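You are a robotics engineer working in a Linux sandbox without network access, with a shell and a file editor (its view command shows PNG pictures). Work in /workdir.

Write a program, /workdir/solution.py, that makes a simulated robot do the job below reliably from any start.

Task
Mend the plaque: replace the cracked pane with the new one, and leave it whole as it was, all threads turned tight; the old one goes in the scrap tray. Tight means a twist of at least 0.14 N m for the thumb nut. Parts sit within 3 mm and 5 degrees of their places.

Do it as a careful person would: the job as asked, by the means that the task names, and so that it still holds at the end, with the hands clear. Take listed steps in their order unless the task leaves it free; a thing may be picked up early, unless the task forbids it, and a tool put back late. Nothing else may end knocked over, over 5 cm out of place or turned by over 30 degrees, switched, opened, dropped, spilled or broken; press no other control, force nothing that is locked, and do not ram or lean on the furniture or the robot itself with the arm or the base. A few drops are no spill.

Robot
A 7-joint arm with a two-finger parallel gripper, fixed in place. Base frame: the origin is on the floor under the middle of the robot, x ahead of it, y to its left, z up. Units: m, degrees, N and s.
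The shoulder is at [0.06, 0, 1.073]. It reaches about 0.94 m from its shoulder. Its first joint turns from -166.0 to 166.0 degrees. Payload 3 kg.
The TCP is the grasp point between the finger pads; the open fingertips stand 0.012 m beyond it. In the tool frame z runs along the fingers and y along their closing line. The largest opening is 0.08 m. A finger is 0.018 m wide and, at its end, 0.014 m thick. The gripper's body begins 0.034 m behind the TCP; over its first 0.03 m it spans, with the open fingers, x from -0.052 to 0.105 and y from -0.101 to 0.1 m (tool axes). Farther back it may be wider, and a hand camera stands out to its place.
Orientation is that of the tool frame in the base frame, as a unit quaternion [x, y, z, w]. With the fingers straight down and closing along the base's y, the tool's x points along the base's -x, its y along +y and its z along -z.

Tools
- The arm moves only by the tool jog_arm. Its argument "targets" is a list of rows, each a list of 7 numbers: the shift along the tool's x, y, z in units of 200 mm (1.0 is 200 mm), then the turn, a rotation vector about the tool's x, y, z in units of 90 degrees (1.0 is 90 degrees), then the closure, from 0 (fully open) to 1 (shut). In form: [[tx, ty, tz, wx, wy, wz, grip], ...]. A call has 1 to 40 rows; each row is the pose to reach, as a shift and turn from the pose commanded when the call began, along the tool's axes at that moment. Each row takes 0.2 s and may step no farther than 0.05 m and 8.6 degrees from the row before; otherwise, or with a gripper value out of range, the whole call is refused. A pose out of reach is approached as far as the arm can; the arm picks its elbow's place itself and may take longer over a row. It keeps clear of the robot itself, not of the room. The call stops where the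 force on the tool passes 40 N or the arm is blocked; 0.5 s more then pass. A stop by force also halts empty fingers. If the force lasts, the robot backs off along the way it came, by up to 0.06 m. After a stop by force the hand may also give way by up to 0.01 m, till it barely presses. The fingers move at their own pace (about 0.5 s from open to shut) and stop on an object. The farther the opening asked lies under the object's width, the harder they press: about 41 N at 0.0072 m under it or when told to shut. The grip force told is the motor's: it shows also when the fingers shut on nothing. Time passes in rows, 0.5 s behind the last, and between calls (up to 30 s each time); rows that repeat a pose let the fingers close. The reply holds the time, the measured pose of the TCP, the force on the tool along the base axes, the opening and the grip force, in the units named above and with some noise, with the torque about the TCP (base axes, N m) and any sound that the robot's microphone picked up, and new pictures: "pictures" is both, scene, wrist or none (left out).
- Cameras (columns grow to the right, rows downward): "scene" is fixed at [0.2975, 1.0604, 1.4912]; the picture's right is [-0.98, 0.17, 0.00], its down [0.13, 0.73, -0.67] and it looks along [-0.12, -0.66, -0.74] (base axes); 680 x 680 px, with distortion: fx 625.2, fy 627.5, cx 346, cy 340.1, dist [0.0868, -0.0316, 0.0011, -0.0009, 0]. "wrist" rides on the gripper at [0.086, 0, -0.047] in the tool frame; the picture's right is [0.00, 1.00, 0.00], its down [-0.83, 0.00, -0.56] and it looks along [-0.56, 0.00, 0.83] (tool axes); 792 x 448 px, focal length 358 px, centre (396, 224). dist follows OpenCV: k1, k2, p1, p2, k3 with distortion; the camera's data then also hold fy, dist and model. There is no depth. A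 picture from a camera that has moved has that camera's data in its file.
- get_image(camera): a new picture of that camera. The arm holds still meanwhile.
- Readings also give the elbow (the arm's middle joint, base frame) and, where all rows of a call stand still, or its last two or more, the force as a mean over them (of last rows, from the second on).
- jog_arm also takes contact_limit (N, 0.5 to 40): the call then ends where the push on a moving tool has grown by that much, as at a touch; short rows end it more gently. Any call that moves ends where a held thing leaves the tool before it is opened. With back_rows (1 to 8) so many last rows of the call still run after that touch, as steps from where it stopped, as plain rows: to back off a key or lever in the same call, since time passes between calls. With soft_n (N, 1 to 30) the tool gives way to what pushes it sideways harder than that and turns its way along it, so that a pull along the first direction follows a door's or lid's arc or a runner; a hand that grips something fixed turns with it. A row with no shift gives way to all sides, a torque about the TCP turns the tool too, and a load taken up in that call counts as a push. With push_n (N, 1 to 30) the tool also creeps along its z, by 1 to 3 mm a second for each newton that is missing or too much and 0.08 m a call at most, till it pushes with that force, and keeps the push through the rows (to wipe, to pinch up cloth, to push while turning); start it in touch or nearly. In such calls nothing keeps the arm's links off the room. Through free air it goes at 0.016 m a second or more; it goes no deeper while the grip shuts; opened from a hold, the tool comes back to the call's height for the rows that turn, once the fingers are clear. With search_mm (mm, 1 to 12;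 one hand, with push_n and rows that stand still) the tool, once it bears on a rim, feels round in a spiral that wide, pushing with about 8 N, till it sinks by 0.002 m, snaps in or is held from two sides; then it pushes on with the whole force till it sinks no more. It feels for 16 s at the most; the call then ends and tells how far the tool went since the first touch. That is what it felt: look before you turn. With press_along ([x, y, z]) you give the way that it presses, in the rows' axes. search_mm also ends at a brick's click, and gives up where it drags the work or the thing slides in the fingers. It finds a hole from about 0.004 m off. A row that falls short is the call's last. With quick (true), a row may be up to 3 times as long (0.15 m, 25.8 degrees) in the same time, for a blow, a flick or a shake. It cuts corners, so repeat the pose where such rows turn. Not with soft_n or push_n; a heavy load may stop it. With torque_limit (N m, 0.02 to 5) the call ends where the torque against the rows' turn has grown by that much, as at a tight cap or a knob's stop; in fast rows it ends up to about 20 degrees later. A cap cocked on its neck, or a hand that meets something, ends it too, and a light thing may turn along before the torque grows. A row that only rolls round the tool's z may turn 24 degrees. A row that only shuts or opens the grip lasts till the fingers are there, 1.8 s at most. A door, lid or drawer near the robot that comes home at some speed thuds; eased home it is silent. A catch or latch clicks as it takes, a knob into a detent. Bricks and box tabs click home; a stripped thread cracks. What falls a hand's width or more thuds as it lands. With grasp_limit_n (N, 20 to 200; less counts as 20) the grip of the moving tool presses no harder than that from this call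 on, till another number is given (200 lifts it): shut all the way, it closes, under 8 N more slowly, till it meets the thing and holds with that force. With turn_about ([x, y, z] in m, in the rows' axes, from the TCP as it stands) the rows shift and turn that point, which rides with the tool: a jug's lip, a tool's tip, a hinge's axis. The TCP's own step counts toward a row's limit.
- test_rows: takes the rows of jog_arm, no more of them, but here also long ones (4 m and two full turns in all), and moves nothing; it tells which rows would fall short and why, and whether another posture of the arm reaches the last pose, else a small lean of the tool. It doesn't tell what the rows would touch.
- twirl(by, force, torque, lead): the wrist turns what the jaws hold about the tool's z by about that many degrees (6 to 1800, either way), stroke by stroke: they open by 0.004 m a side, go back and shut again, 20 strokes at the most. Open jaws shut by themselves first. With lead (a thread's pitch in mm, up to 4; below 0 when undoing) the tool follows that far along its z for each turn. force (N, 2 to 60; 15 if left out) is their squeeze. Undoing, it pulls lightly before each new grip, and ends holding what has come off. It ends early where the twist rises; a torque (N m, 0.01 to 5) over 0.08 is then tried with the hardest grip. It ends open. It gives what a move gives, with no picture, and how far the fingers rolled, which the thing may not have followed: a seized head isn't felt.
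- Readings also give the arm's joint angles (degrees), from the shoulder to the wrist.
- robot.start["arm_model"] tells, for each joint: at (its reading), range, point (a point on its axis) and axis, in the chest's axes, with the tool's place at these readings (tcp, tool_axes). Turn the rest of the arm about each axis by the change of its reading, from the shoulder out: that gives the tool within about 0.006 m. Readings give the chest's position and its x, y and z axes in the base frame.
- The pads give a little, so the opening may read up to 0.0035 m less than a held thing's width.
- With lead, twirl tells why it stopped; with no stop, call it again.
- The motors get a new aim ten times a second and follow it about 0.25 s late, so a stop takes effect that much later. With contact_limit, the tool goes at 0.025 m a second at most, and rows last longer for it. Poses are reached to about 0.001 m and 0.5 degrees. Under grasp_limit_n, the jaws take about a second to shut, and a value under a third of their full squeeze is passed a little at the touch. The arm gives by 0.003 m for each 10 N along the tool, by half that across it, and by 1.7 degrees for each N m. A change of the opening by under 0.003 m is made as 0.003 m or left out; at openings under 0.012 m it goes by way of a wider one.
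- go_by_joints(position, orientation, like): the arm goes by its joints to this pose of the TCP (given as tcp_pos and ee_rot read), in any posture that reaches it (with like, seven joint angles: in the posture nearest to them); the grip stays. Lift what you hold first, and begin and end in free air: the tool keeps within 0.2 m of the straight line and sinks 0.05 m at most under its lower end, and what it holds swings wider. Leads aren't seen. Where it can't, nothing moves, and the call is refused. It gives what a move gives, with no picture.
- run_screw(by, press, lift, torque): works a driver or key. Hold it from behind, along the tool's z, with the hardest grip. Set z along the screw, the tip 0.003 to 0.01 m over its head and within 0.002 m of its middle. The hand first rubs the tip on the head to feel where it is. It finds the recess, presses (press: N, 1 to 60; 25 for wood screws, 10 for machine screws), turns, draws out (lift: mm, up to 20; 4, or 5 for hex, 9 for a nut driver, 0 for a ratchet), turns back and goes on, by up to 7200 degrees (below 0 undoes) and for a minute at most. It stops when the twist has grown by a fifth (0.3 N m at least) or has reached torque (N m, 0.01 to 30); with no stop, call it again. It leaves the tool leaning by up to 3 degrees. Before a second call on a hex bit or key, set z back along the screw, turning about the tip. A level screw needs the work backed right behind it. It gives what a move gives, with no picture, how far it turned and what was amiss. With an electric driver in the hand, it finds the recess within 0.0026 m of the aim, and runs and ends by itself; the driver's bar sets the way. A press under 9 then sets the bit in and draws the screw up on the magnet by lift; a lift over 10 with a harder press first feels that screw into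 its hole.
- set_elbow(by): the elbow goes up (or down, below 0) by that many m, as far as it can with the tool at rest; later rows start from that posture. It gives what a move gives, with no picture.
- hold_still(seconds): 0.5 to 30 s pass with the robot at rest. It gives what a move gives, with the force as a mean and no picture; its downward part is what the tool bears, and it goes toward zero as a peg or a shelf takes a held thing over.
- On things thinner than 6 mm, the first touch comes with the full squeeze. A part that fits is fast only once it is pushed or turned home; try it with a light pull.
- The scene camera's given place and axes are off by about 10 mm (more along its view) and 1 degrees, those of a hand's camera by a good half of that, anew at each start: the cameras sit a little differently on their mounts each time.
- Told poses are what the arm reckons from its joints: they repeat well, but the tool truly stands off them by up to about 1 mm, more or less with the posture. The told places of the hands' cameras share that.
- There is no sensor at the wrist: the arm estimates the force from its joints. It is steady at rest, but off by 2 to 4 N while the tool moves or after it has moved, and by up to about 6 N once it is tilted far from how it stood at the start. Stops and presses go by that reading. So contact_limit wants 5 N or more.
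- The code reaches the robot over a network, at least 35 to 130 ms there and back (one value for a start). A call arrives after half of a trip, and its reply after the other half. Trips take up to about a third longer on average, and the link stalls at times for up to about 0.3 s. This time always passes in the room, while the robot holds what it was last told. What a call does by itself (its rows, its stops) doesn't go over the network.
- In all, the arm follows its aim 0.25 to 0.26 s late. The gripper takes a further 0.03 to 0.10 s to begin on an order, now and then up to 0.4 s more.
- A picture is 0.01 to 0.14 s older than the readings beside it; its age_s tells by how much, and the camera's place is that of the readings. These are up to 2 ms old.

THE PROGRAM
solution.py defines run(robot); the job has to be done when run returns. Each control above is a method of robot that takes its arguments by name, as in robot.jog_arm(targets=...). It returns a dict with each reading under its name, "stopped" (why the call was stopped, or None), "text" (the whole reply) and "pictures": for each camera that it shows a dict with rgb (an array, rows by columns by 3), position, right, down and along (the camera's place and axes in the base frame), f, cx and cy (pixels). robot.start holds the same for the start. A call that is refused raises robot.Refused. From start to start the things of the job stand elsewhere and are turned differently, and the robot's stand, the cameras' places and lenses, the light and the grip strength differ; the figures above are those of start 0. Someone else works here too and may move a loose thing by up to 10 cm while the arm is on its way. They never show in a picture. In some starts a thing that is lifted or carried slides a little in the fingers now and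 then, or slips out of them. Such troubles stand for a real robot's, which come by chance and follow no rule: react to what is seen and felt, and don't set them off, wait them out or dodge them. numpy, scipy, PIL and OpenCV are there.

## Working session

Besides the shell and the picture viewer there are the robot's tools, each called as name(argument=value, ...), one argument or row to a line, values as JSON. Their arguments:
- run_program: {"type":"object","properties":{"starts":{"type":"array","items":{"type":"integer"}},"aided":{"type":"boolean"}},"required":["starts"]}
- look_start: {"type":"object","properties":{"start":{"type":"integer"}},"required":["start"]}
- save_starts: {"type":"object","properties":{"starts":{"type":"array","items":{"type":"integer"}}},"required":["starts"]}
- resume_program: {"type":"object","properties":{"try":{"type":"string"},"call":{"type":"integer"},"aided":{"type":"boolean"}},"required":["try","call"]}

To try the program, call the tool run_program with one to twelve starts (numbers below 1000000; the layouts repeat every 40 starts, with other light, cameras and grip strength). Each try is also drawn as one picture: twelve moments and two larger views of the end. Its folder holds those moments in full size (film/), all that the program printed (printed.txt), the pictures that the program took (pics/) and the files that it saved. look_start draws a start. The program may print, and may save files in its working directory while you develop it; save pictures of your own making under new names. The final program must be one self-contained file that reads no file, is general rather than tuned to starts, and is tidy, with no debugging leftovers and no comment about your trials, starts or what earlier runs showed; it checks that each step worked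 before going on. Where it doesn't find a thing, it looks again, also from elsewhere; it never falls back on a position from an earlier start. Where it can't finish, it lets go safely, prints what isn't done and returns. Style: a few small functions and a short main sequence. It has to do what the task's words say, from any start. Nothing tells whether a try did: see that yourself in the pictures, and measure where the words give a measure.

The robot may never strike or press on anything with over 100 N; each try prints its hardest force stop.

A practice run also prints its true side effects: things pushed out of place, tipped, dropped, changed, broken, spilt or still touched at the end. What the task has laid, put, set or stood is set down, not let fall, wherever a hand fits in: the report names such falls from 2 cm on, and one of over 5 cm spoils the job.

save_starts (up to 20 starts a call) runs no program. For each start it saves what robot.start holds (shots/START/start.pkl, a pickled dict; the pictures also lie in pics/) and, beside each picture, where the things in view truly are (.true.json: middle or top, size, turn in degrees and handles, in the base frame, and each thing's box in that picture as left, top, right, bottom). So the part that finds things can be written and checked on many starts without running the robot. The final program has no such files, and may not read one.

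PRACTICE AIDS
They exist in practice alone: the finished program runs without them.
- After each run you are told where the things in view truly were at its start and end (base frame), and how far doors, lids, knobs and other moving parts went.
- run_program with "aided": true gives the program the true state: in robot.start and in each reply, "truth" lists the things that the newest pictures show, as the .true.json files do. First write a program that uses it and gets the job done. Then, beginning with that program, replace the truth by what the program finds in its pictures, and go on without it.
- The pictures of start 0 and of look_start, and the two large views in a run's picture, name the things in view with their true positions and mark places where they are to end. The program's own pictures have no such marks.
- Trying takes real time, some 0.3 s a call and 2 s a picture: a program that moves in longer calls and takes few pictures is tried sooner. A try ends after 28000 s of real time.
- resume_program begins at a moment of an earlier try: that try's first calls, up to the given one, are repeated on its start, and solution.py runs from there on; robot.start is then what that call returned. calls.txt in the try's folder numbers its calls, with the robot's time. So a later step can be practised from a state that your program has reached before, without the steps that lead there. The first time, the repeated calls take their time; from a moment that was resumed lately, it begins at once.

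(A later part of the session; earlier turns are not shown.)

```bash
cd /workdir && cut -c1-190 runs/027*/log.txt | head -60
```

```text
1 travel go_b t799 [ 101.7 -100.   104.5] F [-0.  1. -1.] Tz 0.23 g 36.4 0 q 42 16 12 142 -9 22 -39 
      >> NEW(-1.4,0.9,36 y1 t0 h4) N(101.8,-99.5,7 y133 t180 h15) N(116.0,-116.4,7 y-56 t0 h15) N(115.3,-19.6,7 y-57 t0 h15) OLD(240.4,23.6,6 y0 t0 h4) PL(-0.7,0.2,22 y1 t0 h44) TR(239.7,5.9
2  jog_ t800 [102.  -99.1  39.2] F [ 2.  2. -0.] Tz 0.23 g 36.4 0 q 46 27 6 139 -12 14 -36 
3 close_on_nut jog_ t803 [101.3 -99.5  14.6] F [1. 1. 1.] Tz 0.21 g 36.4 0 q 48 31 5 138 -13 12 -35 
4 grip<close_on_nut jog_ t804 [101.3 -99.5  14.5] F [1. 1. 1.] Tz 0.21 g 21.3 23 q 48 31 5 138 -13 11 -35 
      >> N(101.8,-99.5,8 y133 t180 h15)
True
5 carry_nut jog_ t811 [-199.9  -19.6   62.8] F [ 1.  1. -2.] Tz 0.46 g 21.3 23 q 30 60 48 109 -164 32 -56 out of reach, approached as far as the arm can: row 30 (row 30: joint 5 at its end (
      >> N(-203.7,-14.6,59 y-79 t123 h30)
Traceback (most recent call last):
  File "solution.py", line 811, in run
    try: _run(SPY)
         ~~~~^^^^^
  File "solution.py", line 734, in run
    carry_nut(arm,arm.upright(top+[0,0,.06],-170)[0],leaning(top+[0,0,.026],70))
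    ~~~~~~~~~^^^^^^^^^^^^^^^^^^^^^^^^^^^^^^^^^^^^^^^^^^^^^^^^^^^^^^^^^^^^^^^^^^^
  File "solution.py", line 453, in carry_nut
    arm.move(shift(z=lift) @ arm.aim, *poses, step=0.02, grasp_limit_n=200)
    ~~~~~~~~^^^^^^^^^^^^^^^^^^^^^^^^^^^^^^^^^^^^^^^^^^^^^^^^^^^^^^^^^^^^^^^
  File "solution.py", line 254, in move
    return self.follow([(pose, self.gap) for pose in poses], **options)
           ~~~~~~~~~~~^^^^^^^^^^^^^^^^^^^^^^^^^^^^^^^^^^^^^^^^^^^^^^^^^
  File "solution.py", line 249, in follow
    raise Trouble(stop or "a pose is out of reach")
<run_path>.Trouble: a pose is out of reach

!! ^^^^^^^^^^^^
  File "solution.py", line 249, in follow
    raise Trouble(stop or "a pose is out of reach")
<run_path>.Trouble: a pose is out of reach
```

```bash
cd /workdir && cat mk.sh && cat src/a_head.py src/b_see.py
```

```text
cd /workdir; cat src/a_head.py src/b_see.py src/c_arm.py src/d_job.py "$@" src/z_dev.py > solution.py; python3 -m py_compile solution.py; date
"""Mend the plaque: undo its three thumb nuts, change the pane, do the nuts up again.

Poses are 4 x 4 matrices in the base frame. A thing's own frame lies on the bench under its middle;
for the plaque and the panes, y points to the arch's tip, away from the robot. Units: m and degrees.
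"""
from contextlib import suppress
from types import SimpleNamespace

import cv2
import numpy as np
from scipy.ndimage import gaussian_filter
from scipy.optimize import least_squares
from scipy.spatial.transform import Rotation

BENCH_HEIGHT = 0.72
# Heights over the bench.
PHOTO_Z, SEAT_Z, STUD_Z, BLOCK_Z, TRAY_FLOOR_Z, TRAY_RIM_Z = 0.012, 0.034, 0.0445, 0.030, 0.004, 0.026
PANE_WIDTH, PANE_LENGTH, PANE_THICK = 0.130, 0.175, 0.004
NUT_WIDTH, NUT_HEIGHT, PITCH = 0.022, 0.015, 0.001
STUDS = ((0.0, 0.0695), (0.048, -0.0705), (-0.048, -0.0705))


class Trouble(Exception):
    """A step did not work."""


# ---------------------------------------------------------------- geometry

def shift(x=0.0, y=0.0, z=0.0):
    pose = np.eye(4)
    pose[:3, 3] = x, y, z
    return pose


def turn(x=0.0, y=0.0, z=0.0):
    pose = np.eye(4)
    pose[:3, :3] = Rotation.from_rotvec([x, y, z], degrees=True).as_matrix()
    return pose


def rotvec(pose):
    return Rotation.from_matrix(pose[:3, :3]).as_rotvec(degrees=True)


def between(a, b):
    """Pose b in the frame of pose a."""
    return np.linalg.solve(a, b)


def distance(a, b):
    return np.linalg.norm(a[:3, 3] - b[:3, 3])


def apply(pose, points):
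    return np.asarray(points) @ pose[:3, :3].T + pose[:3, 3]


# ---------------------------------------------------------------- seeing

def outline(corners, z, spacing=0.001):
    """A level polygon as (points, unit normals, height), with x + iy for x, y."""
    points, normals = [], []
    for a, b in zip(corners, np.roll(corners, -1)):
        count = max(1, round(abs(b - a) / spacing))
        points += list(a + (b - a) * (np.arange(count) + 0.5) / count)
        normals += [-1j * (b - a) / abs(b - a)] * count
    return np.array(points), np.array(normals), z


def box(width, length, z, y=0.0):
    return outline(np.array([1, -1, -1, 1]) * width / 2 + 1j * (np.array([1, 1, -1, -1]) * length / 2 + y), z)


def arch(z):
    bow = 0.5j * (PANE_LENGTH - PANE_WIDTH) + PANE_WIDTH / 2 * np.exp(1j * np.linspace(0, np.pi, 41))
    return outline(np.r_[bow, np.array([-0.5, 0.5]) * PANE_WIDTH - 0.5j * PANE_LENGTH], z)


def rings(width, z, middles=((0, 0),)):
    spokes = np.exp(2j * np.pi * np.arange(48) / 48)
    return np.concatenate([complex(*m) + spokes * width / 2 for m in middles]), np.tile(spokes, len(middles)), z


def pane_shape(z):
    return [line for face in (z, z + PANE_THICK) for line in (arch(face), rings(0.008, face, STUDS))]


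def nut_shape(z):
    return [rings(0.0195, z + NUT_HEIGHT)]


BORDER = box(0.093, 0.105, PHOTO_Z, y=-0.0028)
PHOTO = [box(0.096, 0.108, PHOTO_Z, y=-0.0028), box(0.090, 0.102, PHOTO_Z, y=-0.0028)]
PLAQUE = PHOTO + [arch(PHOTO_Z), box(0.154, 0.199, PHOTO_Z)]
TRAY = [box(0.168, 0.213, TRAY_RIM_Z)]
BLOCK = [box(0.060, 0.090, BLOCK_Z)]


class View:
    """A picture and the pose of its camera; mount corrects the told pose."""

    def __init__(self, picture, mount=np.eye(4), rows=None):
        self.rgb = picture["rgb"][:rows].astype(np.float32)
        self.focus = np.array([picture["f"], picture.get("fy", picture["f"])])
        self.middle = np.array([picture["cx"], picture["cy"]])
        self.bend = picture.get("dist", [0, 0])[:2]
        self.told = np.eye(4)
        self.told[:3] = np.array([picture[key] for key in ("right", "down", "along", "position")]).T
        self.pose = self.told @ mount

    def rays(self, points):
        local = apply(np.linalg.inv(self.pose), points)
        return local / np.maximum(local[..., 2:], 1e-3)

    def colours(self, points):
        """The colours at a grid of points, NaN outside the picture."""
        flat = self.rays(points)[..., :2]
        r2 = np.minimum((flat ** 2).sum(-1, keepdims=True), 1.0)
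        pixels = self.middle + self.focus * flat * (1 + self.bend[0] * r2 + self.bend[1] * r2 ** 2)
        return cv2.remap(self.rgb, pixels.clip(-9, 9999).astype(np.float32), None, cv2.INTER_LINEAR,
                         borderValue=(np.nan,) * 3)

    def plan(self, frame, z, cells, cell):
        """The level plane at height z of a frame, seen from straight above."""
        x, y = np.meshgrid(*[np.arange(-cells, cells + 1) * cell] * 2)
        return self.colours(apply(frame, np.dstack([x, y, np.full_like(x, z)])))


def edges(plan, faint=0.012):
    """Edge directions as complex numbers of doubled angle, of length 1 for a clear edge."""
    dy, dx = np.gradient(cv2.GaussianBlur(np.log(plan + 20), (5, 5), 1.0), axis=(0, 1))
    field = np.nan_to_num(((dx + 1j * dy) ** 2).mean(-1))
    return field / (abs(field) + faint ** 2)


def pairs(field):
    return np.dstack([field.real, field.imag]).astype(np.float32)


def match(views, shape, guess, reach, yaws, cell, avoid=()):
    """The pose within reach of the guess where the shape's outlines best meet edges, and its score (0 to 1)."""
    size = int(max(abs(points).max() for points, _, _ in shape) / cell) + 2
    span = int(reach / cell)
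    fields = {z: pairs(np.mean([edges(view.plan(guess, z, size + span, cell)) for view in views], 0))
              for z in {z for _, _, z in shape}}
    best = (-1.0, guess)
    for yaw in yaws:
        spin = np.exp(1j * np.radians(yaw))
        stamps = {z: np.zeros((2 * size + 1,) * 2, complex) for z in fields}
        for points, normals, z in shape:
            at = np.round(points * spin / cell) + size * (1 + 1j)
            np.add.at(stamps[z], (at.imag.astype(int), at.real.astype(int)), (normals * spin) ** 2)
        scores = sum(cv2.matchTemplate(fields[z], pairs(stamps[z]), cv2.TM_CCORR) for z in fields)
        for pose in avoid:
            col, row = between(guess, pose)[:2, 3] / cell + span
            cv2.circle(scores, (int(col), int(row)), int(0.015 / cell), 0, -1)
        _, score, _, (col, row) = cv2.minMaxLoc(scores)
        if score > best[0]:
            best = (score, guess @ shift((col - span) * cell, (row - span) * cell) @ turn(z=yaw))
    return best[1], best[0] / sum(len(points) for points, _, _ in shape)


def locate(views, shape, guess, reach, swing=0, avoid=()):
    """Match a shape coarsely within reach and swing of the guess, then finely."""
    rough, _ = match(views, shape, guess, reach, np.arange(-swing, swing + 1, 2), 0.001, avoid)
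    return match(views, shape, rough, 0.002, np.arange(-1.5, 1.6, 0.25) if swing else [0], 0.0004)


def border_sightings(view, plaque, reach):
    """Rays to the middle of the photo's white border, each with the point and normal that it stands for."""
    points, normals, z = BORDER

    def lifted(flat):
        return apply(plaque, np.stack([flat.real, flat.imag, np.full(flat.shape, z)], -1))

    across = np.arange(-reach - 0.0015, reach + 0.0015, 0.0001)
    green = view.colours(lifted(points[:, None] + normals[:, None] * across))[..., 1]
    rise = np.tanh(60 * gaussian_filter(np.log(green + 20), (2, 4), order=(0, 1)))
    stripe = rise[:, :-30] - rise[:, 30:]
    seen = np.isfinite(stripe).all(1)
    return view.rays(lifted(points + normals * across[15 + stripe.argmax(1)]))[seen], points[seen], normals[seen]


def fit_photo(views, guess, mount=None):
    """The plaque's pose, the camera's mount (fitted too, unless given) and the share of the border that fits."""
    def unpack(x):
        return guess @ shift(*x[:2] / 1e3) @ turn(z=x[2]), shift(*x[3:6] / 1e3) @ turn(*x[6:]) if mount is None else mount

    def misses_mm(x):
        plaque, fix = unpack(x)
        misses = []
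        for view, (rays, points, normals) in zip(views, sightings):
            camera = between(plaque, view.told @ fix)
            ways = rays @ camera[:3, :3].T
            hits = camera[:3, 3] + ways * (PHOTO_Z - camera[2, 3]) / ways[:, 2:]
            misses.append(((hits[:, 0] + 1j * hits[:, 1] - points) / normals).real * 1e3)
        return np.concatenate(misses)

    frames = [match([view], PHOTO, guess, 0.025, range(-4, 5, 2), 0.001)[0] for view in views]
    x = np.zeros(9 if mount is None else 3)
    for reach in (0.007, 0.003, 0.0015):
        sightings = [border_sightings(view, frame, reach) for view, frame in zip(views, frames)]
        if sum(len(rays) for rays, _, _ in sightings) < 150 * len(views):
            raise Trouble("the plaque is not in view")
        x = least_squares(misses_mm, x, loss="soft_l1" if reach > 0.005 else "cauchy", f_scale=200 * reach).x
        plaque, fix = unpack(x)
        frames = [plaque] * len(views)
        for view in views:
            view.pose = view.told @ fix
    return plaque, fix, np.mean(abs(misses_mm(x)) < 0.5)
```

```bash
cd /workdir && cat src/c_arm.py
```

```text
# ---------------------------------------------------------------- the arm

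class Arm:
    """The robot, moved by absolute poses of its tool."""

    def __init__(self, robot):
        self.robot = robot
        self.mount = np.eye(4)
        self.gap = min(robot.start["finger_gap"], 0.08)
        self.shoulder = np.add(robot.start["chest position"], robot.start["arm_model"]["point"][0])
        self.take(robot.start)

    def take(self, reply):
        self.reply = reply
        self.pose = shift(*reply["tcp_pos"]) @ turn(*Rotation.from_quat(reply["ee_rot"]).as_rotvec(degrees=True))
        self.aim = self.pose
        return reply["stopped"] or ""

    def follow(self, waypoints, step=0.04, swing=8.0, **options):
        """Jog through (pose, gap) pairs. With a contact_limit, tells whether something was met."""
        rows, last = [], self.aim
        for pose, gap in waypoints:
            way = between(last, pose)
            count = 1 + int(max(np.linalg.norm(way[:3, 3]) / step, np.linalg.norm(rotvec(way)) / swing))
            rows += [(last @ shift(*way[:3, 3] * k / count) @ turn(*rotvec(way) * k / count), gap)
                     for k in range(1, count + 1)]
            last = pose
        for first in range(0, len(rows), 40):
            part = rows[first:first + 40]
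            ways = [(between(self.aim, pose), gap) for pose, gap in part]
            targets = [np.r_[way[:3, 3] / 0.2, rotvec(way) / 90, 1 - gap / 0.08].round(6).tolist() for way, gap in ways]
            stop = self.take(self.robot.jog_arm(targets=targets, **options))
            self.gap = part[-1][1]
            if "force" in stop and "contact_limit" in options:
                return True
            if stop or "out of reach" in self.reply["text"]:
                raise Trouble(stop or "a pose is out of reach")
            self.aim = part[-1][0]
        return False

    def move(self, *poses, **options):
        return self.follow([(pose, self.gap) for pose in poses], **options)

    def grip(self, gap):
        self.follow([(self.aim, gap)] * 2)
        return self.reply["finger_gap"]

    def rise(self, by):
        self.move(shift(z=by) @ self.aim, step=0.015)

    def holds(self, width):
        return abs(self.reply["finger_gap"] - width + 0.0005) < 0.002

    def touch(self, depth):
        """Sink till something is met twice at one height, and return that height of the tool over the bench."""
        goal, last = shift(z=-depth) @ self.aim, np.inf
        for _ in range(8):
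            if not self.move(goal, step=0.001, contact_limit=5):
                break
            height = self.pose[2, 3]
            self.aim = shift(z=height - goal[2, 3]) @ goal
            if abs(height - last) < 0.001:
                return height - BENCH_HEIGHT
            last = height
        raise Trouble("the hand met nothing")

    def twist(self):
        """The torque on the tool about its z, at rest."""
        return np.dot(self.robot.hold_still(seconds=1)["ft_torque"], self.pose[:3, 2])

    def let_go(self):
        """Set down what the fingers hold, and draw them clear."""
        self.take(self.robot.hold_still(seconds=0.5))
        if self.reply["grasp_force"] > 5 and self.reply["finger_gap"] > 0.002:
            with suppress(Trouble):
                self.touch(self.pose[2, 3] - BENCH_HEIGHT)
        with suppress(Trouble):
            self.grip(0.036)
            self.move(self.aim @ shift(z=-0.025), step=0.005)
        with suppress(Trouble):
            self.rise(max(0.0, BENCH_HEIGHT + 0.16 - self.pose[2, 3]))

    def travel(self, pose, like):
        """Go by the joints, to a posture like the one given."""
        stop = self.take(self.robot.go_by_joints(
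            position=pose[:3, 3].tolist(), orientation=Rotation.from_matrix(pose[:3, :3]).as_quat().tolist(),
            like=[float(angle) for angle in like]))
        if stop:
            raise Trouble(stop)
        self.aim = pose

    def come_round(self, point):
        """Go to a point; if the robot's own body bars the way, pass behind it and come from the right."""
        with suppress(self.robot.Refused):
            return self.travel(*self.upright(point, 0))
        for _ in range(8):
            x, y, _ = self.aim[:3, 3] - self.shoulder
            back = self.shoulder + apply(turn(z=np.degrees(np.arctan2(y, x)) + 10), [0.5, 0, 0.03])
            with suppress(Trouble):
                self.move(self.upright(back, self.reply["joint angles"][6])[0])
            with suppress(self.robot.Refused):
                self.travel(*self.upright(self.shoulder + [0.2, -0.35, 0.13], 0))
                break
        return self.travel(*self.upright(point, 0))

    def upright(self, point, roll):
        """The pose with the fingers down at a point, leaning only where the reach asks it, and its joint angles."""
        x, y, z = point - self.shoulder
        for lean in np.radians(np.arange(0, 30, 0.25)):
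            wrist = complex(np.hypot(x, y), z) + complex(-0.088, 0.207) * np.exp(1j * lean)
            if abs(wrist) < 0.713:
                break
        else:
            raise Trouble("a place is out of reach")
        upper, fore, span = 0.3266, 0.3928, abs(wrist)
        bow = np.degrees(np.arccos((upper ** 2 + span ** 2 - fore ** 2) / (2 * upper * span)))
        shoulder = 75.4 - np.angle(wrist, deg=True) - bow
        elbow = 206.8 - np.degrees(np.arccos((upper ** 2 + fore ** 2 - span ** 2) / (2 * upper * fore)))
        heading, lean = np.degrees([np.arctan2(y, x), lean])
        pose = shift(*point) @ turn(z=heading) @ turn(y=180 - lean) @ turn(z=roll)
        return pose, [heading, shoulder, 0, elbow, 0, 180 + lean - shoulder - elbow, roll]

    def view(self, rows=345):
        """A picture of the hand's camera; the rows left out show the fingers."""
        return View(self.robot.get_image(camera="wrist")["pictures"]["wrist"], self.mount, rows)

    def look(self, frame, height, rolls=(90, -90)):
        """Views from a height over a frame's origin, with the wrist at each of the rolls."""
        views = []
        for roll in sorted(rolls, key=lambda roll: abs(roll - self.reply["joint angles"][6])):
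            self.travel(*self.upright(apply(frame, [0, 0, height]), roll))
            views.append(self.view())
        return views
```

```bash
cd /workdir && cat src/d_job.py; cat src/z_dev.py
```

```text
# ---------------------------------------------------------------- finding the things

def without_red(view):
    red = (view.rgb[..., 0] > 1.8 * view.rgb[..., 1] + 5).astype(np.uint8)
    view.rgb[cv2.dilate(cv2.erode(red, np.ones((5, 5))), np.ones((15, 15))) > 0] = np.nan
    return view


def find_plaque(arm, bench):
    """Find the plaque, and learn from its photo how the hand's camera sits."""
    foot = shift(*arm.shoulder[:2], BENCH_HEIGHT)
    scene = without_red(View(arm.robot.get_image(camera="scene")["pictures"]["scene"]))
    places = [match([scene], PLAQUE, foot, 0.85, range(0, 360, 5), 0.0025)[0]]
    places += [foot @ turn(z=heading) @ shift(0.68) for heading in (60, 25, -10, -45, 95)]
    for place in places:
        way = between(foot, place)[:2, 3]
        way *= np.clip(np.linalg.norm(way) - 0.06, 0.45, 0.72) / np.linalg.norm(way)
        arm.come_round(apply(foot, [*way, 0.3]))
        views = [without_red(arm.view())]
        guess, _ = match(views, PLAQUE, place, 0.3, range(0, 360, 4), 0.002)
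        guess, score = match(views, PLAQUE, guess, 0.01, np.r_[-3:4, 177:184], 0.001)
        if score > 0.5:
            stations = ((0, 90), (-0.06, 0), (0.06, 0), (0, -90), (0, -180))
            views = [arm.look(guess @ shift(x), 0.12, [roll])[0] for x, roll in stations]
            plaque, mount, share = fit_photo(views, guess)
            if share > 0.6:
                bench.plaque, arm.mount = plaque, mount
                return
    raise Trouble("the plaque was not found")


def view_plaque(arm, bench):
    """Look at the plaque, which has some play in its cradle, and note where it now lies."""
    views = arm.look(bench.plaque, 0.17)
    plaque, _, share = fit_photo(views, bench.plaque, arm.mount)
    if share > 0.5:
        bench.plaque = plaque
    return views


def search(arm, name, shapes, near, least_score, swing=0, avoid=()):
    """Look for one of the shapes from over a place and from round it. Returns its pose and index."""
    for x, y in ((0, 0), (0.1, 0), (-0.1, 0), (0, 0.08), (0.2, 0.04), (-0.2, 0.04)):
        place = near @ shift(x, y)
        for _ in range(3):
            views = arm.look(place, 0.17)
            finds = [locate(views, shape, place, 0.13, swing, avoid) for shape in shapes]
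            best = np.argmax([score for _, score in finds])
            pose, score = finds[best]
            if score > least_score and distance(place, pose) < 0.04:
                return pose, best
            if score < 0.7 * least_score or distance(place, pose) < 0.01:
                break
            place = pose
    raise Trouble(f"the {name} was not found")


# ---------------------------------------------------------------- the nuts

NUT_OPEN, NUT_LOOSE, NUT_SHUT = 0.036, 0.028, 0.016
NUT_GRIP_Z, NUT_CARRY_Z, NUT_SEAT_Z = 0.0145, 0.074, SEAT_Z + PANE_THICK
NUT_FLOORS = (0, TRAY_FLOOR_Z, TRAY_FLOOR_Z + PANE_THICK, PHOTO_Z, NUT_SEAT_Z)
NUT_SPOTS = ((0.115, -0.02), (0.115, -0.116), (0.115, -0.068))
TIGHT = 0.14
# The open fingers and the gripper's body, as boxes in the tool's frame: middle and half size.
HAND = (((0, 0, -0.011), (0.009, 0.034, 0.023)), ((0.0265, 0, -0.064), (0.0785, 0.101, 0.03)))


def clearest_grasp(arm, bench, nut):
    """The grasp of a loose nut, and its joint angles, that keeps the hand clear of the things around."""
    outlines = [(bench.plaque, line) for line in PLAQUE + [arch(NUT_SEAT_Z)]] + [(bench.tray, *TRAY)]
    outlines += [(other, rings(NUT_WIDTH, NUT_HEIGHT)) for other in bench.nuts.values()]
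    points = np.vstack([apply(frame, np.c_[flat.real, flat.imag, np.full(len(flat), z)])
                        for frame, (flat, _, z) in outlines])
    choices = []
    for height in (NUT_GRIP_Z, NUT_GRIP_Z + 0.006):
        for roll in range(-195, 31, 5):
            pose, like = arm.upright(apply(nut, [0, 0, height]), roll)
            local = apply(np.linalg.inv(pose), points)
            room = min((abs(local - middle) - half).max(1).min() for middle, half in HAND)
            choices.append(((min(room, 0.001), -height, min(room, 0.008), -abs(roll + 90)), pose, like))
    return max(choices, key=lambda choice: choice[0])[1:]


def close_on_nut(arm, pose):
    """Lower the open fingers to a pose and shut them. Tells whether they hold a nut."""
    if arm.move(pose, step=0.003, contact_limit=8):
        raise Trouble("the fingers met something on the way to a nut")
    arm.grip(NUT_SHUT)
    return arm.holds(NUT_WIDTH)


def pick_nut(arm, bench, number):
    near = bench.nuts.pop(number, bench.plaque @ shift(*NUT_SPOTS[number]))
    nut, floor = search(arm, "thumb nut", [nut_shape(z) for z in NUT_FLOORS], near, 0.55, avoid=bench.nuts.values())
    nut = nut @ shift(z=NUT_FLOORS[floor])
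    pose, like = clearest_grasp(arm, bench, nut)
    arm.travel(shift(z=0.09) @ pose, like)
    arm.grip(NUT_OPEN)
    arm.move(shift(z=0.025) @ pose, step=0.02)
    if match([arm.view(None)], nut_shape(0), nut, 0.003, [0], 0.0004)[1] < 0.35 or not close_on_nut(arm, pose):
        raise Trouble("a nut is no longer where it was seen")


def carry_nut(arm, *poses):
    lift = max(0.0, BENCH_HEIGHT + NUT_CARRY_Z - arm.aim[2, 3])
    arm.move(shift(z=lift) @ arm.aim, *poses, step=0.02, grasp_limit_n=200)
    if not arm.holds(NUT_WIDTH):
        raise Trouble("a nut has left the fingers")


def park_nut(arm, bench, number):
    spot = bench.plaque @ shift(*NUT_SPOTS[number])
    down = spot @ turn(x=180)
    carry_nut(arm, shift(z=NUT_CARRY_Z) @ down, shift(z=NUT_GRIP_Z + 0.014) @ down)
    arm.touch(0.02)
    arm.grip(NUT_OPEN)
    arm.rise(0.1)
    bench.nuts[number] = spot


def spin_nut(arm, strokes, way):
    """Turn the nut between the fingers by half turns: way 1 does it up, way -1 undoes it."""
    waypoints, pose, press = [], arm.aim, 0.001 * (way > 0)
    for _ in range(strokes):
        waypoints += [(pose, NUT_SHUT)]
        waypoints += [(shift(z=-press - way * PITCH * angle / 360) @ pose @ turn(z=way * angle), NUT_SHUT)
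                      for angle in (0, 90, 180, 180)]
        waypoints += [(waypoints[-1][0], NUT_LOOSE)]
        pose = shift(z=-way * PITCH / 2) @ pose
        waypoints += [(pose @ turn(z=way * angle), NUT_LOOSE) for angle in (180, 90, 0)]
    arm.follow(waypoints, swing=23.9)


def tighten_nut(arm, pose):
    """Turn on with the hardest grip till the fingers have twice let go of a tight twist."""
    tight_strokes = 0
    for _ in range(12):
        arm.move(pose, swing=23.9)
        arm.grip(0)
        if not arm.holds(NUT_WIDTH):
            break
        arm.move(pose @ turn(z=70), swing=12)
        loaded = arm.twist()
        arm.grip(NUT_LOOSE)
        tight_strokes += arm.twist() - loaded > TIGHT
        if tight_strokes == 2:
            return
    raise Trouble("a nut does not come tight")


def remove_nut(arm, bench, number):
    """Bring a nut from its stud, or from where it fell, to a spot beside the plaque."""
    pose, like = arm.upright(apply(bench.plaque, [*STUDS[number], NUT_SEAT_Z + NUT_GRIP_Z]), 45)
    arm.travel(shift(z=0.05) @ pose, like)
    arm.grip(NUT_OPEN)
    if close_on_nut(arm, pose):
        spin_nut(arm, 11, -1)
        if "come off" not in arm.take(arm.robot.twirl(by=-720, force=20, lead=-1e3 * PITCH, torque=1.0)):
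            raise Trouble("a nut did not come off")
        arm.gap = NUT_SHUT
    else:
        arm.let_go()
        pick_nut(arm, bench, number)
    park_nut(arm, bench, number)


def nut_over_seat(arm, bench, number):
    """How far the nut on a stud stands over its seat; None where the stud is bare."""
    views = view_plaque(arm, bench)
    stud = bench.plaque @ shift(*STUDS[number])
    score, rise = max((match(views, nut_shape(NUT_SEAT_Z + rise), stud, 0.003, [0], 0.0004)[1], rise)
                      for rise in np.arange(-0.002, 0.009, 0.0005))
    return rise if score > 0.35 else None


def fit_nut(arm, bench, number):
    if nut_over_seat(arm, bench, number) is not None:
        remove_nut(arm, bench, number)
    pick_nut(arm, bench, number)
    pose, _ = arm.upright(apply(bench.plaque, [*STUDS[number], NUT_SEAT_Z + NUT_GRIP_Z]), -135)
    carry_nut(arm, shift(z=NUT_CARRY_Z - NUT_SEAT_Z - NUT_GRIP_Z) @ pose)
    if abs(arm.touch(0.022) - STUD_Z - NUT_GRIP_Z) > 0.0025:
        park_nut(arm, bench, number)
        raise Trouble("a nut met its stud at the wrong height")
    spin_nut(arm, 12, 1)
    tighten_nut(arm, shift(z=0.001) @ pose)
    arm.grip(NUT_OPEN)
    arm.rise(0.06)
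    rise = nut_over_seat(arm, bench, number)
    if rise is None or rise > 0.0035:
        raise Trouble("a nut is not down on the pane")
    bench.nuts[number] = bench.plaque @ shift(*STUDS[number], NUT_SEAT_Z)


# ---------------------------------------------------------------- the panes

FAR_STUD_Y = STUDS[0][1]
EDGE_TO_HOLE = PANE_LENGTH / 2 + FAR_STUD_Y


def edge_pose(pivot, length, angle, slope=None, gap=None, depth=0.012):
    """The tool's pose with a pane's straight edge on the lower finger pad, depth from the fingertip.

    The edge lies length from the pivot (y, z) and is raised about it by angle. The fingers point down
    by slope (along the pane if left out) and are open by gap (pinching the edge if left out).
    """
    slope = angle if slope is None else slope
    if gap is None:
        skew = np.radians(slope - angle)
        gap = (0.0035 + 0.0143 * np.sin(skew)) / np.cos(skew)
    return (shift(0, *pivot) @ turn(x=-angle) @ shift(y=-length) @ turn(x=angle - slope)
            @ shift(0, depth - 0.012, gap / 2) @ turn(x=-90) @ turn(y=15))


def reach_edge(arm, pane, pose, gap):
    """Bring the open fingers round a pane's straight edge."""
    x, y, _ = (pane @ pose)[:3, 3] - arm.shoulder
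    arm.travel(pane @ shift(0, -0.02, 0.09) @ pose, [np.degrees(np.arctan2(y, x)) + 10, 25, 0, 140, -105, 35, 40])
    arm.grip(gap)
    arm.move(pane @ shift(0, -0.02) @ pose, step=0.02)
    arm.move(pane @ pose, step=0.005)


def carry_pane(arm, *poses, **options):
    arm.move(*poses, **options)
    if not arm.holds(PANE_THICK):
        raise Trouble("the pane is not in the fingers")


def slide_pane(arm, pane, goal, spot, wobble):
    """Press two fingertips on a spot of the pane and slide it to the goal, then feel round in a spiral."""
    pose, like = arm.upright(spot + [0, 0, 0.006], 0)
    arm.travel(shift(z=0.07) @ pose, like)
    arm.grip(0.024)
    arm.move(shift(z=0.018) @ pose, step=0.02)
    arm.touch(0.035)
    arm.rise(-0.004)
    spiral = [shift(0.00008 * k * np.cos(0.6 * k), 0.00008 * k * np.sin(0.6 * k), -0.0001 * k)
              for k in range(32 if wobble else 1)]
    arm.move(*[goal @ step @ between(pane, arm.aim) for step in spiral], step=0.003, swing=2)
    arm.rise(0.06)


def settle_pane(arm, goal, heights, prop_y, play):
    """Slide a pane that lies near the goal till it rests there, at the first of the heights.

    It is pressed at prop_y, over the middle of what bears it. Returns its pose, or None if it isn't there.
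    """
    for _ in range(5):
        views = arm.look(goal, 0.17)
        finds = [(*locate(views, pane_shape(z), goal, 0.07, 20), z) for z in heights]
        pane, score, z = max(finds, key=lambda find: find[1])
        if score < 0.33:
            return None
        if z == heights[0] and score > 0.48 and distance(goal, pane) < play:
            return pane
        spot = apply((goal + pane) / 2, [0, prop_y, z + PANE_THICK])
        slide_pane(arm, pane, goal, spot, wobble=len(heights) > 1)
    raise Trouble("a pane does not come to rest in its place")


def settle_on_plaque(arm, bench):
    view_plaque(arm, bench)
    return settle_pane(arm, bench.plaque, (SEAT_Z, SEAT_Z + 0.005, STUD_Z), np.mean(STUDS, 0)[1], 0.003) is not None


def lift_off_studs(arm, plaque):
    pivot, gap = (FAR_STUD_Y + 0.0065, SEAT_Z), 0.036
    length = PANE_LENGTH / 2 + pivot[0]
    reach_edge(arm, plaque, edge_pose(pivot, length, 0, 52, gap - 0.006, 0.011), gap)
    arm.move(*[plaque @ edge_pose(pivot, length, angle, 52, gap, 0.011) for angle in range(14)],
             *[plaque @ edge_pose(pivot, length, 13.5, slope, gap, 0.011) for slope in np.linspace(52, 19, 9)])
    arm.grip(0)
    carry_pane(arm, *[plaque @ edge_pose((FAR_STUD_Y, 0.0365 + 0.002 * k), EDGE_TO_HOLE, 19 - 0.7 * k)
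                      for k in range(1, 9)])
    arm.rise(0.01)
    carry_pane(arm, *[plaque @ edge_pose((0.087, 0.057), PANE_LENGTH, angle) for angle in np.linspace(14, 68, 10)])


def lay_in_tray(arm, bench):
    """Stand the held pane's tip in the tray, then let its edge down on the lower finger."""
    floor = TRAY_FLOOR_Z + 0.0005
    for _ in range(3):
        carry_pane(arm, bench.tray @ edge_pose((0.097, floor + 0.05), PANE_LENGTH, 68))
        view = arm.view()
        view.rgb[:, int(view.middle[0]) - 45:int(view.middle[0]) + 45] = np.nan  # the held pane, seen edge on
        seen, score = locate([view], TRAY, bench.tray, 0.13, 30)
        if score < 0.4 or distance(seen, bench.tray) < 0.008:
            break
        bench.tray = seen
    tray = bench.tray
    arm.move(tray @ edge_pose((0.097, floor + 0.012), PANE_LENGTH, 60))
    arm.move(tray @ edge_pose((0.097, floor), PANE_LENGTH, 60), step=0.003, contact_limit=8)
    arm.grip(0.05)
    steps = [(angle, slope, 0.05) for angle, slope in np.linspace((52, 60), (30, 66), 10)]
    steps += [(angle, 66, 0.06) for angle in np.linspace(30, 8, 10)]
    arm.follow([(tray @ edge_pose((0.1035, floor), PANE_LENGTH, *step, 0.017), step[2]) for step in steps])
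    arm.move(tray @ shift(y=-0.01) @ between(tray, arm.aim), step=0.002)
    arm.rise(0.12)


def lift_off_block(arm, pane):
    pivot = (0.068, BLOCK_Z)
    length = PANE_LENGTH / 2 + pivot[0]
    reach_edge(arm, pane, edge_pose(pivot, length, 0, 34, 0.020, 0.011), 0.026)
    arm.move(pane @ edge_pose(pivot, length, 0, 28), step=0.005)
    arm.grip(0)
    carry_pane(arm, *[pane @ edge_pose(pivot, length, *step) for step in np.linspace((3, 26), (16, 16), 4)], step=0.005)
    arm.rise(0.035)


def lay_on_studs(arm, plaque):
    """Hook the held pane's far hole over its stud, then lower the edge."""
    carry_pane(arm, plaque @ edge_pose((FAR_STUD_Y, 0.06), EDGE_TO_HOLE, 18), step=0.025)
    arm.move(plaque @ edge_pose((FAR_STUD_Y, STUD_Z), EDGE_TO_HOLE, 17), step=0.003)
    steps = ((15, 22), (13, 28), (10, 32), (7, 35), (4, 37), (1, 39))
    arm.move(*[plaque @ edge_pose((FAR_STUD_Y, STUD_Z), EDGE_TO_HOLE, *step) for step in steps],
             step=0.004, swing=3, contact_limit=20)
    arm.grip(0.03)
    arm.move(arm.aim @ shift(z=-0.025), step=0.005)
    arm.rise(0.1)


def find_tray(arm, bench):
    bench.tray, _ = search(arm, "scrap tray", [TRAY], bench.plaque @ shift(0.24), 0.45, swing=30)


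def scrap_old_pane(arm, bench):
    if settle_on_plaque(arm, bench):
        lift_off_studs(arm, bench.plaque)
        lay_in_tray(arm, bench)
    find_tray(arm, bench)
    if settle_pane(arm, bench.tray, (TRAY_FLOOR_Z, 0.015, TRAY_RIM_Z), 0, 0.03) is None:
        raise Trouble("the cracked pane is not in the tray")


def fit_new_pane(arm, bench):
    if settle_on_plaque(arm, bench):
        return
    block, _ = search(arm, "new pane's block", [BLOCK], bench.plaque @ shift(-0.2), 0.4, swing=30)
    pane = settle_pane(arm, block @ shift(y=-0.023), [BLOCK_Z], 0.009, 0.008)
    if pane is None:
        raise Trouble("the new pane is not on its block")
    lift_off_block(arm, pane)
    lay_on_studs(arm, bench.plaque)
    if not settle_on_plaque(arm, bench):
        raise Trouble("the new pane is not on the plaque")


# ---------------------------------------------------------------- the job

def attempt(arm, bench, step, *details):
    """Do a step; after trouble, let go and begin it anew. Tells whether it got done."""
    for _ in range(5):
        try:
            step(arm, bench, *details)
            return True
        except (Trouble, arm.robot.Refused) as trouble:
            print(f"{step.__name__}: {trouble}")
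            arm.let_go()
    return False


def run(robot):
    arm, bench = Arm(robot), SimpleNamespace(plaque=None, tray=None, nuts={})
    steps = [("find the plaque", find_plaque), ("find the scrap tray", find_tray)]
    steps += [(f"take off nut {number + 1}", remove_nut, number) for number in (0, 1, 2)]
    steps += [("scrap the cracked pane", scrap_old_pane), ("fit the new pane", fit_new_pane)]
    steps += [(f"do up nut {number + 1}", fit_nut, number) for number in (2, 1, 0)]
    while steps and attempt(arm, bench, *steps[0][1:]):
        steps.pop(0)
    print("Not done: " + ", ".join(step[0] for step in steps) if steps else "The plaque is mended.")

# ---- development wrapper
import pickle, time, traceback, sys
np.set_printoptions(precision=4, suppress=True, linewidth=200)
_LOG = open('log.txt', 'w')
def log(*a): print(*a, file=_LOG, flush=True)
_SKIP = ('t:', 'tcp_pos', 'ee_rot', 'contact_force', 'ft_torque', 'finger_gap', 'grasp_force', 'joint angles', 'elbow', 'chest', 'joints allow', 'mean force')
_SHORT = {'thumb nut': 'N', 'cracked pane': 'OLD', 'new pane': 'NEW', 'arched plaque': 'PL', 'scrap tray': 'TR'}
class _Spy:
    def __init__(s, robot):
        s.r = robot; s.start = robot.start; s.Refused = robot.Refused; s.n = 0; s.F = np.eye(4); s.seen = {}; s.last = robot.start
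        for t in robot.start.get('truth') or []:
            if t['name'] in ('cracked pane', 'arched plaque') and (robot.start['t'] < 1 or t['name'] == 'arched plaque'):
                B = turn(z=round(t['yaw'] / 45) * 45); c = (B[:3, :3].T @ t['centre']).round(2); s.F = B @ shift(c[0], c[1], .72)
        s.aided = bool(robot.start.get('truth'))
    def __getattr__(s, name):
        def call(**kw):
            s.n += 1
            f = sys._getframe(1); names = []
            while f and f.f_code.co_name != 'run': names.append(f.f_code.co_name); f = f.f_back
            who = '<'.join(n for n in names if n not in ('follow', 'move', '<listcomp>', 'outer', 'attempt'))[:44]
            try: r = getattr(s.r, name)(**kw)
            except s.Refused as e:
                log(s.n, who, 'REFUSED', e); raise
            if name == 'get_image':
                d = dict(r['pictures'][kw['camera']]); d['truth'] = r.get('truth'); d['F'] = s.F; d['who'] = who; d['q'] = s.last['joint angles']; d['tcp'] = s.last['tcp_pos']; d['quat'] = s.last['ee_rot']
                pickle.dump(d, open(f'{s.n:03d}.pkl', 'wb')); log(s.n, who, 'PIC')
            elif 'tcp_pos' in r:
                s.last = r; B = s.F[:3, :3].T
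                log(s.n, who, name[:4], f"t{r['t']:.0f}", (apply(np.linalg.inv(s.F), r['tcp_pos']) * 1e3).round(1), 'F', (B @ r['contact_force']).round(0), 'Tz', r['ft_torque'][2], 'g', round(r['finger_gap'] * 1e3, 1), round(r['grasp_force']),
                    'q', ' '.join(str(round(v)) for v in r['joint angles']), '|'.join(l for l in r['text'].split('\n') if not l.startswith(_SKIP))[:150])
            out = []
            for t in r.get('truth') or []:
                if t['name'] in _SHORT:
                    c = apply(np.linalg.inv(s.F), t['centre']) * 1e3; yaw = (t['yaw'] - rotvec(s.F)[2] + 180) % 360 - 180
                    k = _SHORT[t['name']]; st = np.r_[c, 0 if k == 'N' else yaw, t['tilt'] / 3]
                    old = s.seen.setdefault(k, [])
                    if not any(abs(o - st).max() < .9 for o in old[-(30 if k == 'N' else 1):]):
                        old.append(st); out.append(f"{k}({c[0]:.1f},{c[1]:.1f},{c[2]:.0f} y{yaw:.0f} t{t['tilt']} h{(t['foot_top_z'][1]-t['foot_top_z'][0])*1e3:.0f})")
            if out: log('      >>', *out)
            return r
        return call
def _where(p):
    w = between(SPY.F, p); return f"({w[0,3]*1e3:.1f},{w[1,3]*1e3:.1f} y{rotvec(w)[2]:.1f})"
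def _watch(owner, name, show):
    inner = owner[name] if isinstance(owner, dict) else getattr(owner, name)
    def outer(*a, **k):
        r = inner(*a, **k); log('##', name, show(r, a)); return r
    if isinstance(owner, dict): owner[name] = outer
    else: setattr(owner, name, outer)
_watch(globals(), 'locate', lambda r, a: f"z{a[1][0][2]*1e3:.0f} {_where(r[0])} {r[1]:.2f}")
_watch(globals(), 'fit_photo', lambda r, a: f"{_where(r[0])} {r[2]:.2f}")
_watch(globals(), 'nut_over_seat', lambda r, a: r)
_watch(globals(), 'clearest_grasp', lambda r, a: (r[1][6], round(r[0][2, 3] - .72, 4)))
_watch(Arm, 'twist', lambda r, a: round(r, 3))
_match = match
def match(*a, **k):
    r = _match(*a, **k)
    if sys._getframe(1).f_code.co_name in ('pick_nut', 'find_plaque'): log('## match', _where(r[0]), round(r[1], 2))
    return r
_print = print
def print(*a, **k):
    if 'file' not in k: _print('!!', *a, file=_LOG, flush=True)
    _print(*a, **k)
_run = run
def run(robot):
    global SPY
    SPY = _Spy(robot)
    try: _run(SPY)
    except Exception:
        log(traceback.format_exc()); print(traceback.format_exc()[-150:])
```

```bash
cd /workdir && grep -n "twirl" -B8 -A8 src_v1/d_job.py | sed -n 1,90p; ls runs | tail -50 | tr '\n' ' '; grep -h " twir " runs/018_start1*/log.txt | cut -c1-330 | head -24
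```

```text
65-def remove_nut(arm, plaque, stud, spot):
66-    pose, like = arm.upright(apply(plaque, [*stud, SEAT_Z + PANE_THICK + NUT_GRIP_Z]), 45)
67-    arm.travel(shift(z=0.05) @ pose, like)
68-    arm.grip(NUT_OPEN)
69-    if arm.move(pose, step=0.005, contact_limit=8):
70-        raise Trouble("the fingers met something over a nut")
71-    spin_nut(arm, 11, -1)
72-    for _ in range(3):
73:        stop = arm.take(arm.robot.twirl(by=-900, force=20, lead=-1e3 * PITCH, torque=1.0))
74-        if "come off" in stop:
75-            break
76-    else:
77-        raise Trouble("a nut did not come off")
78-    arm.gap = NUT_SHUT
79-    over = spot @ turn(z=90) @ FINGERS_DOWN
80-    arm.move(shift(z=BENCH_HEIGHT + NUT_CARRY_Z - arm.aim[2, 3]) @ arm.aim, shift(z=NUT_CARRY_Z) @ over,
81-             shift(z=NUT_GRIP_Z + 0.014) @ over, grasp_limit_n=200)
--
93-    arm.move(grasp, step=0.005)
94-    arm.grip(NUT_SHUT)
95-    pose, _ = arm.upright(apply(plaque, [*stud, STUD_Z + NUT_GRIP_Z]), -135)
96-    arm.move(shift(z=NUT_CARRY_Z - NUT_GRIP_Z) @ grasp, shift(z=0.013) @ pose, step=0.02)
97-    arm.robot.get_image(camera="wrist")
98-    arm.touch(0.02, force=5)
99-    spin_nut(arm, 10, 1)
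100-    for _ in range(4):
101:        stop = arm.take(arm.robot.twirl(by=900, force=20, lead=1e3 * PITCH, torque=0.2))
102-        if "torque asked" in stop:
103-            break
104-    arm.grip(NUT_OPEN)
105-    arm.rise(0.06)
106-
107-
108-# ---------------------------------------------------------------- the panes
109-
015_start14 015_start16 015_start19 015_start23 015_start27 015_start35 015_start38 015_start4 015_start5 015_start7 016_start1 016_start14 016_start4 017_start33 017_start4 018_start1 018_start10 018_start11 018_start12 018_start14 018_start15 018_start2 018_start3 018_start4 018_start6 018_start8 018_start9 019_start1 020_start4 021_start124 021_start4 021_start44 021_start84 022_start4 023_start4 024_start4 025_start4 026_start12 026_start13 026_start15 026_start16 026_start17 026_start18 026_start19 026_start20 026_start3 026_start4 026_start6 026_start7 027_start20 22 remove_nut twir t97 [ 0.1 69.6 63.2] F [ 2. -1.  1.] Tz -0.14 g 21.5 19 q 36 68 38 65 -41 60 -188 fingers rolled: -250.0|strokes: 2|stopped: it has come off its thread and is still held
36 remove_nut twir t183 [ 48.3 -70.6  64.5] F [1. 0. 1.] Tz -0.25 g 21.5 18 q 13 51 47 109 -53 45 -193 fingers rolled: -270.0|strokes: 2|stopped: it has come off its thread and is still held
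50 remove_nut twir t269 [-48.5 -69.8  63.5] F [ 0. -0.  1.] Tz -0.14 g 21.5 19 q 24 55 46 102 -52 48 -195 fingers rolled: -270.0|strokes: 2|stopped: it has come off its thread and is still held
149 fit_nut twir t570 [-47.9 -70.   52.9] F [0. 0. 1.] Tz -0.11 g 34.3 0 q 39 47 28 103 -33 39 -132 fingers rolled: 506.0|strokes: 9|stopped: the twist at the wrist rose to the torque asked for
174 fit_nut twir t710 [ 48.  -70.1  53.5] F [ 1. -0.  0.] Tz -0.14 g 34.2 0 q 26 44 31 110 -38 36 -131 fingers rolled: 514.0|strokes: 8|stopped: the twist at the wrist rose to the torque asked for
199 fit_nut twir t827 [ 0.6 69.2 54.1] F [ 1. -2.  1.] Tz -0.04 g 34.2 0 q 54 62 7 66 -8 53 -38 fingers rolled: 331.0|strokes: 5|stopped: the twist at the wrist rose to the torque asked for
22 remove_nut twir t98 [ 0.1 69.  64.3] F [-2. -2.  2.] Tz 0.0 g 21.6 19 q 23 56 44 97 -50 49 -187 fingers rolled: -260.0|strokes: 2|stopped: it has come off its thread and is still held
36 remove_nut twir t182 [ 47.2 -70.5  64. ] F [-1. -2.  0.] Tz 0.0 g 21.6 19 q 5 42 50 128 -59 37 -195 fingers rolled: -280.0|strokes: 2|stopped: it has come off its thread and is still held
50 remove_nut twir t268 [-48.4 -70.9  63.4] F [-2.  2. -1.] Tz 0.02 g 21.6 19 q 19 44 48 122 -56 39 -189 fingers rolled: -270.0|strokes: 2|stopped: it has come off its thread and is still held
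149 fit_nut twir t534 [-48.3 -69.6  52.7] F [-1. -2.  0.] Tz -0.04 g 34.2 0 q 62 32 7 125 -9 24 -28 fingers rolled: 324.0|strokes: 5|stopped: the twist at the wrist rose to the torque asked for
174 fit_nut twir t652 [ 47.5 -69.8  52.5] F [-2.  1. -0.] Tz 0.07 g 34.2 0 q 54 28 5 132 -7 20 -40 fingers rolled: 308.0|strokes: 5|stopped: the twist at the wrist rose to the torque asked for
199 fit_nut twir t797 [ 0.3 69.2 52.9] F [-3. -0.  0.] Tz 0.01 g 34.2 0 q 39 48 24 98 -28 40 -84 fingers rolled: 603.0|strokes: 8|stopped: the twist at the wrist rose to the torque asked for
22 remove_nut twir t99 [-0.1 69.2 63.4] F [-1. -1. -2.] Tz -0.14 g 21.4 18 q 41 66 39 72 -43 57 -186 fingers rolled: -250.0|strokes: 2|stopped: it has come off its thread and is still held
36 remove_nut twir t186 [ 47.5 -71.2  64. ] F [ 1. -2. -0.] Tz -0.09 g 21.4 18 q 22 49 47 112 -53 43 -192 fingers rolled: -270.0|strokes: 2|stopped: it has come off its thread and is still held
50 remove_nut twir t272 [-48.6 -70.1  63.7] F [-1. -2. -1.] Tz -0.08 g 21.6 18 q 34 55 47 102 -53 48 -194 fingers rolled: -270.0|strokes: 2|stopped: it has come off its thread and is still held
160 fit_nut twir t575 [-47.9 -69.4  52.4] F [ 1. -3.  1.] Tz 0.13 g 34.3 0 q 76 42 0 105 -1 34 -26 fingers rolled: 324.0|strokes: 5|stopped: the twist at the wrist rose to the torque asked for
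185 fit_nut twir t722 [ 48.4 -71.1  52.5] F [ 2. -0.  3.] Tz 0.15 g 34.3 0 q 34 44 34 113 -41 36 -146 fingers rolled: 552.0|strokes: 8|stopped: the twist at the wrist rose to the torque asked for
210 fit_nut twir t843 [ 0.6 69.  51.9] F [ 3. -2.  0.] Tz 0.01 g 34.3 0 q 65 58 3 74 -3 49 -40 fingers rolled: 330.0|strokes: 5|stopped: the twist at the wrist rose to the torque asked for
22 remove_nut twir t96 [ 0.2 68.9 63.6] F [ 1.  2. -1.] Tz 0.07 g 21.6 17 q 23 66 42 72 -46 58 -195 fingers rolled: -260.0|strokes: 2|stopped: it has come off its thread and is still held
36 remove_nut twir t182 [ 47.8 -70.1  64. ] F [ 3.  2. -1.] Tz -0.06 g 21.6 17 q 3 49 46 112 -53 43 -192 fingers rolled: -270.0|strokes: 2|stopped: it has come off its thread and is still held
50 remove_nut twir t267 [-48.4 -71.1  63.8] F [ 4.  2. -2.] Tz -0.03 g 21.6 21 q 13 51 46 109 -53 45 -193 fingers rolled: -270.0|strokes: 2|stopped: it has come off its thread and is still held
149 fit_nut twir t546 [-48.5 -69.9  52.7] F [ 1.  4. -1.] Tz -0.05 g 34.3 0 q 56 38 2 112 -2 30 -10 fingers rolled: 352.0|strokes: 5|stopped: the twist at the wrist rose to the torque asked for
174 fit_nut twir t659 [ 48.3 -70.4  52.4] F [ 2.  3. -1.] Tz 0.05 g 34.6 0 q 44 37 4 115 -5 29 -33 fingers rolled: 335.0|strokes: 4|stopped: the twist at the wrist rose to the torque asked for
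22 remove_nut twir t103 [-0.  67.  64.7] F [ 1.  2. -0.] Tz 0.09 g 21.6 18 q 45 75 29 46 -32 61 -185 fingers rolled: -240.0|strokes: 2|stopped: it has come off its thread and is still held
```

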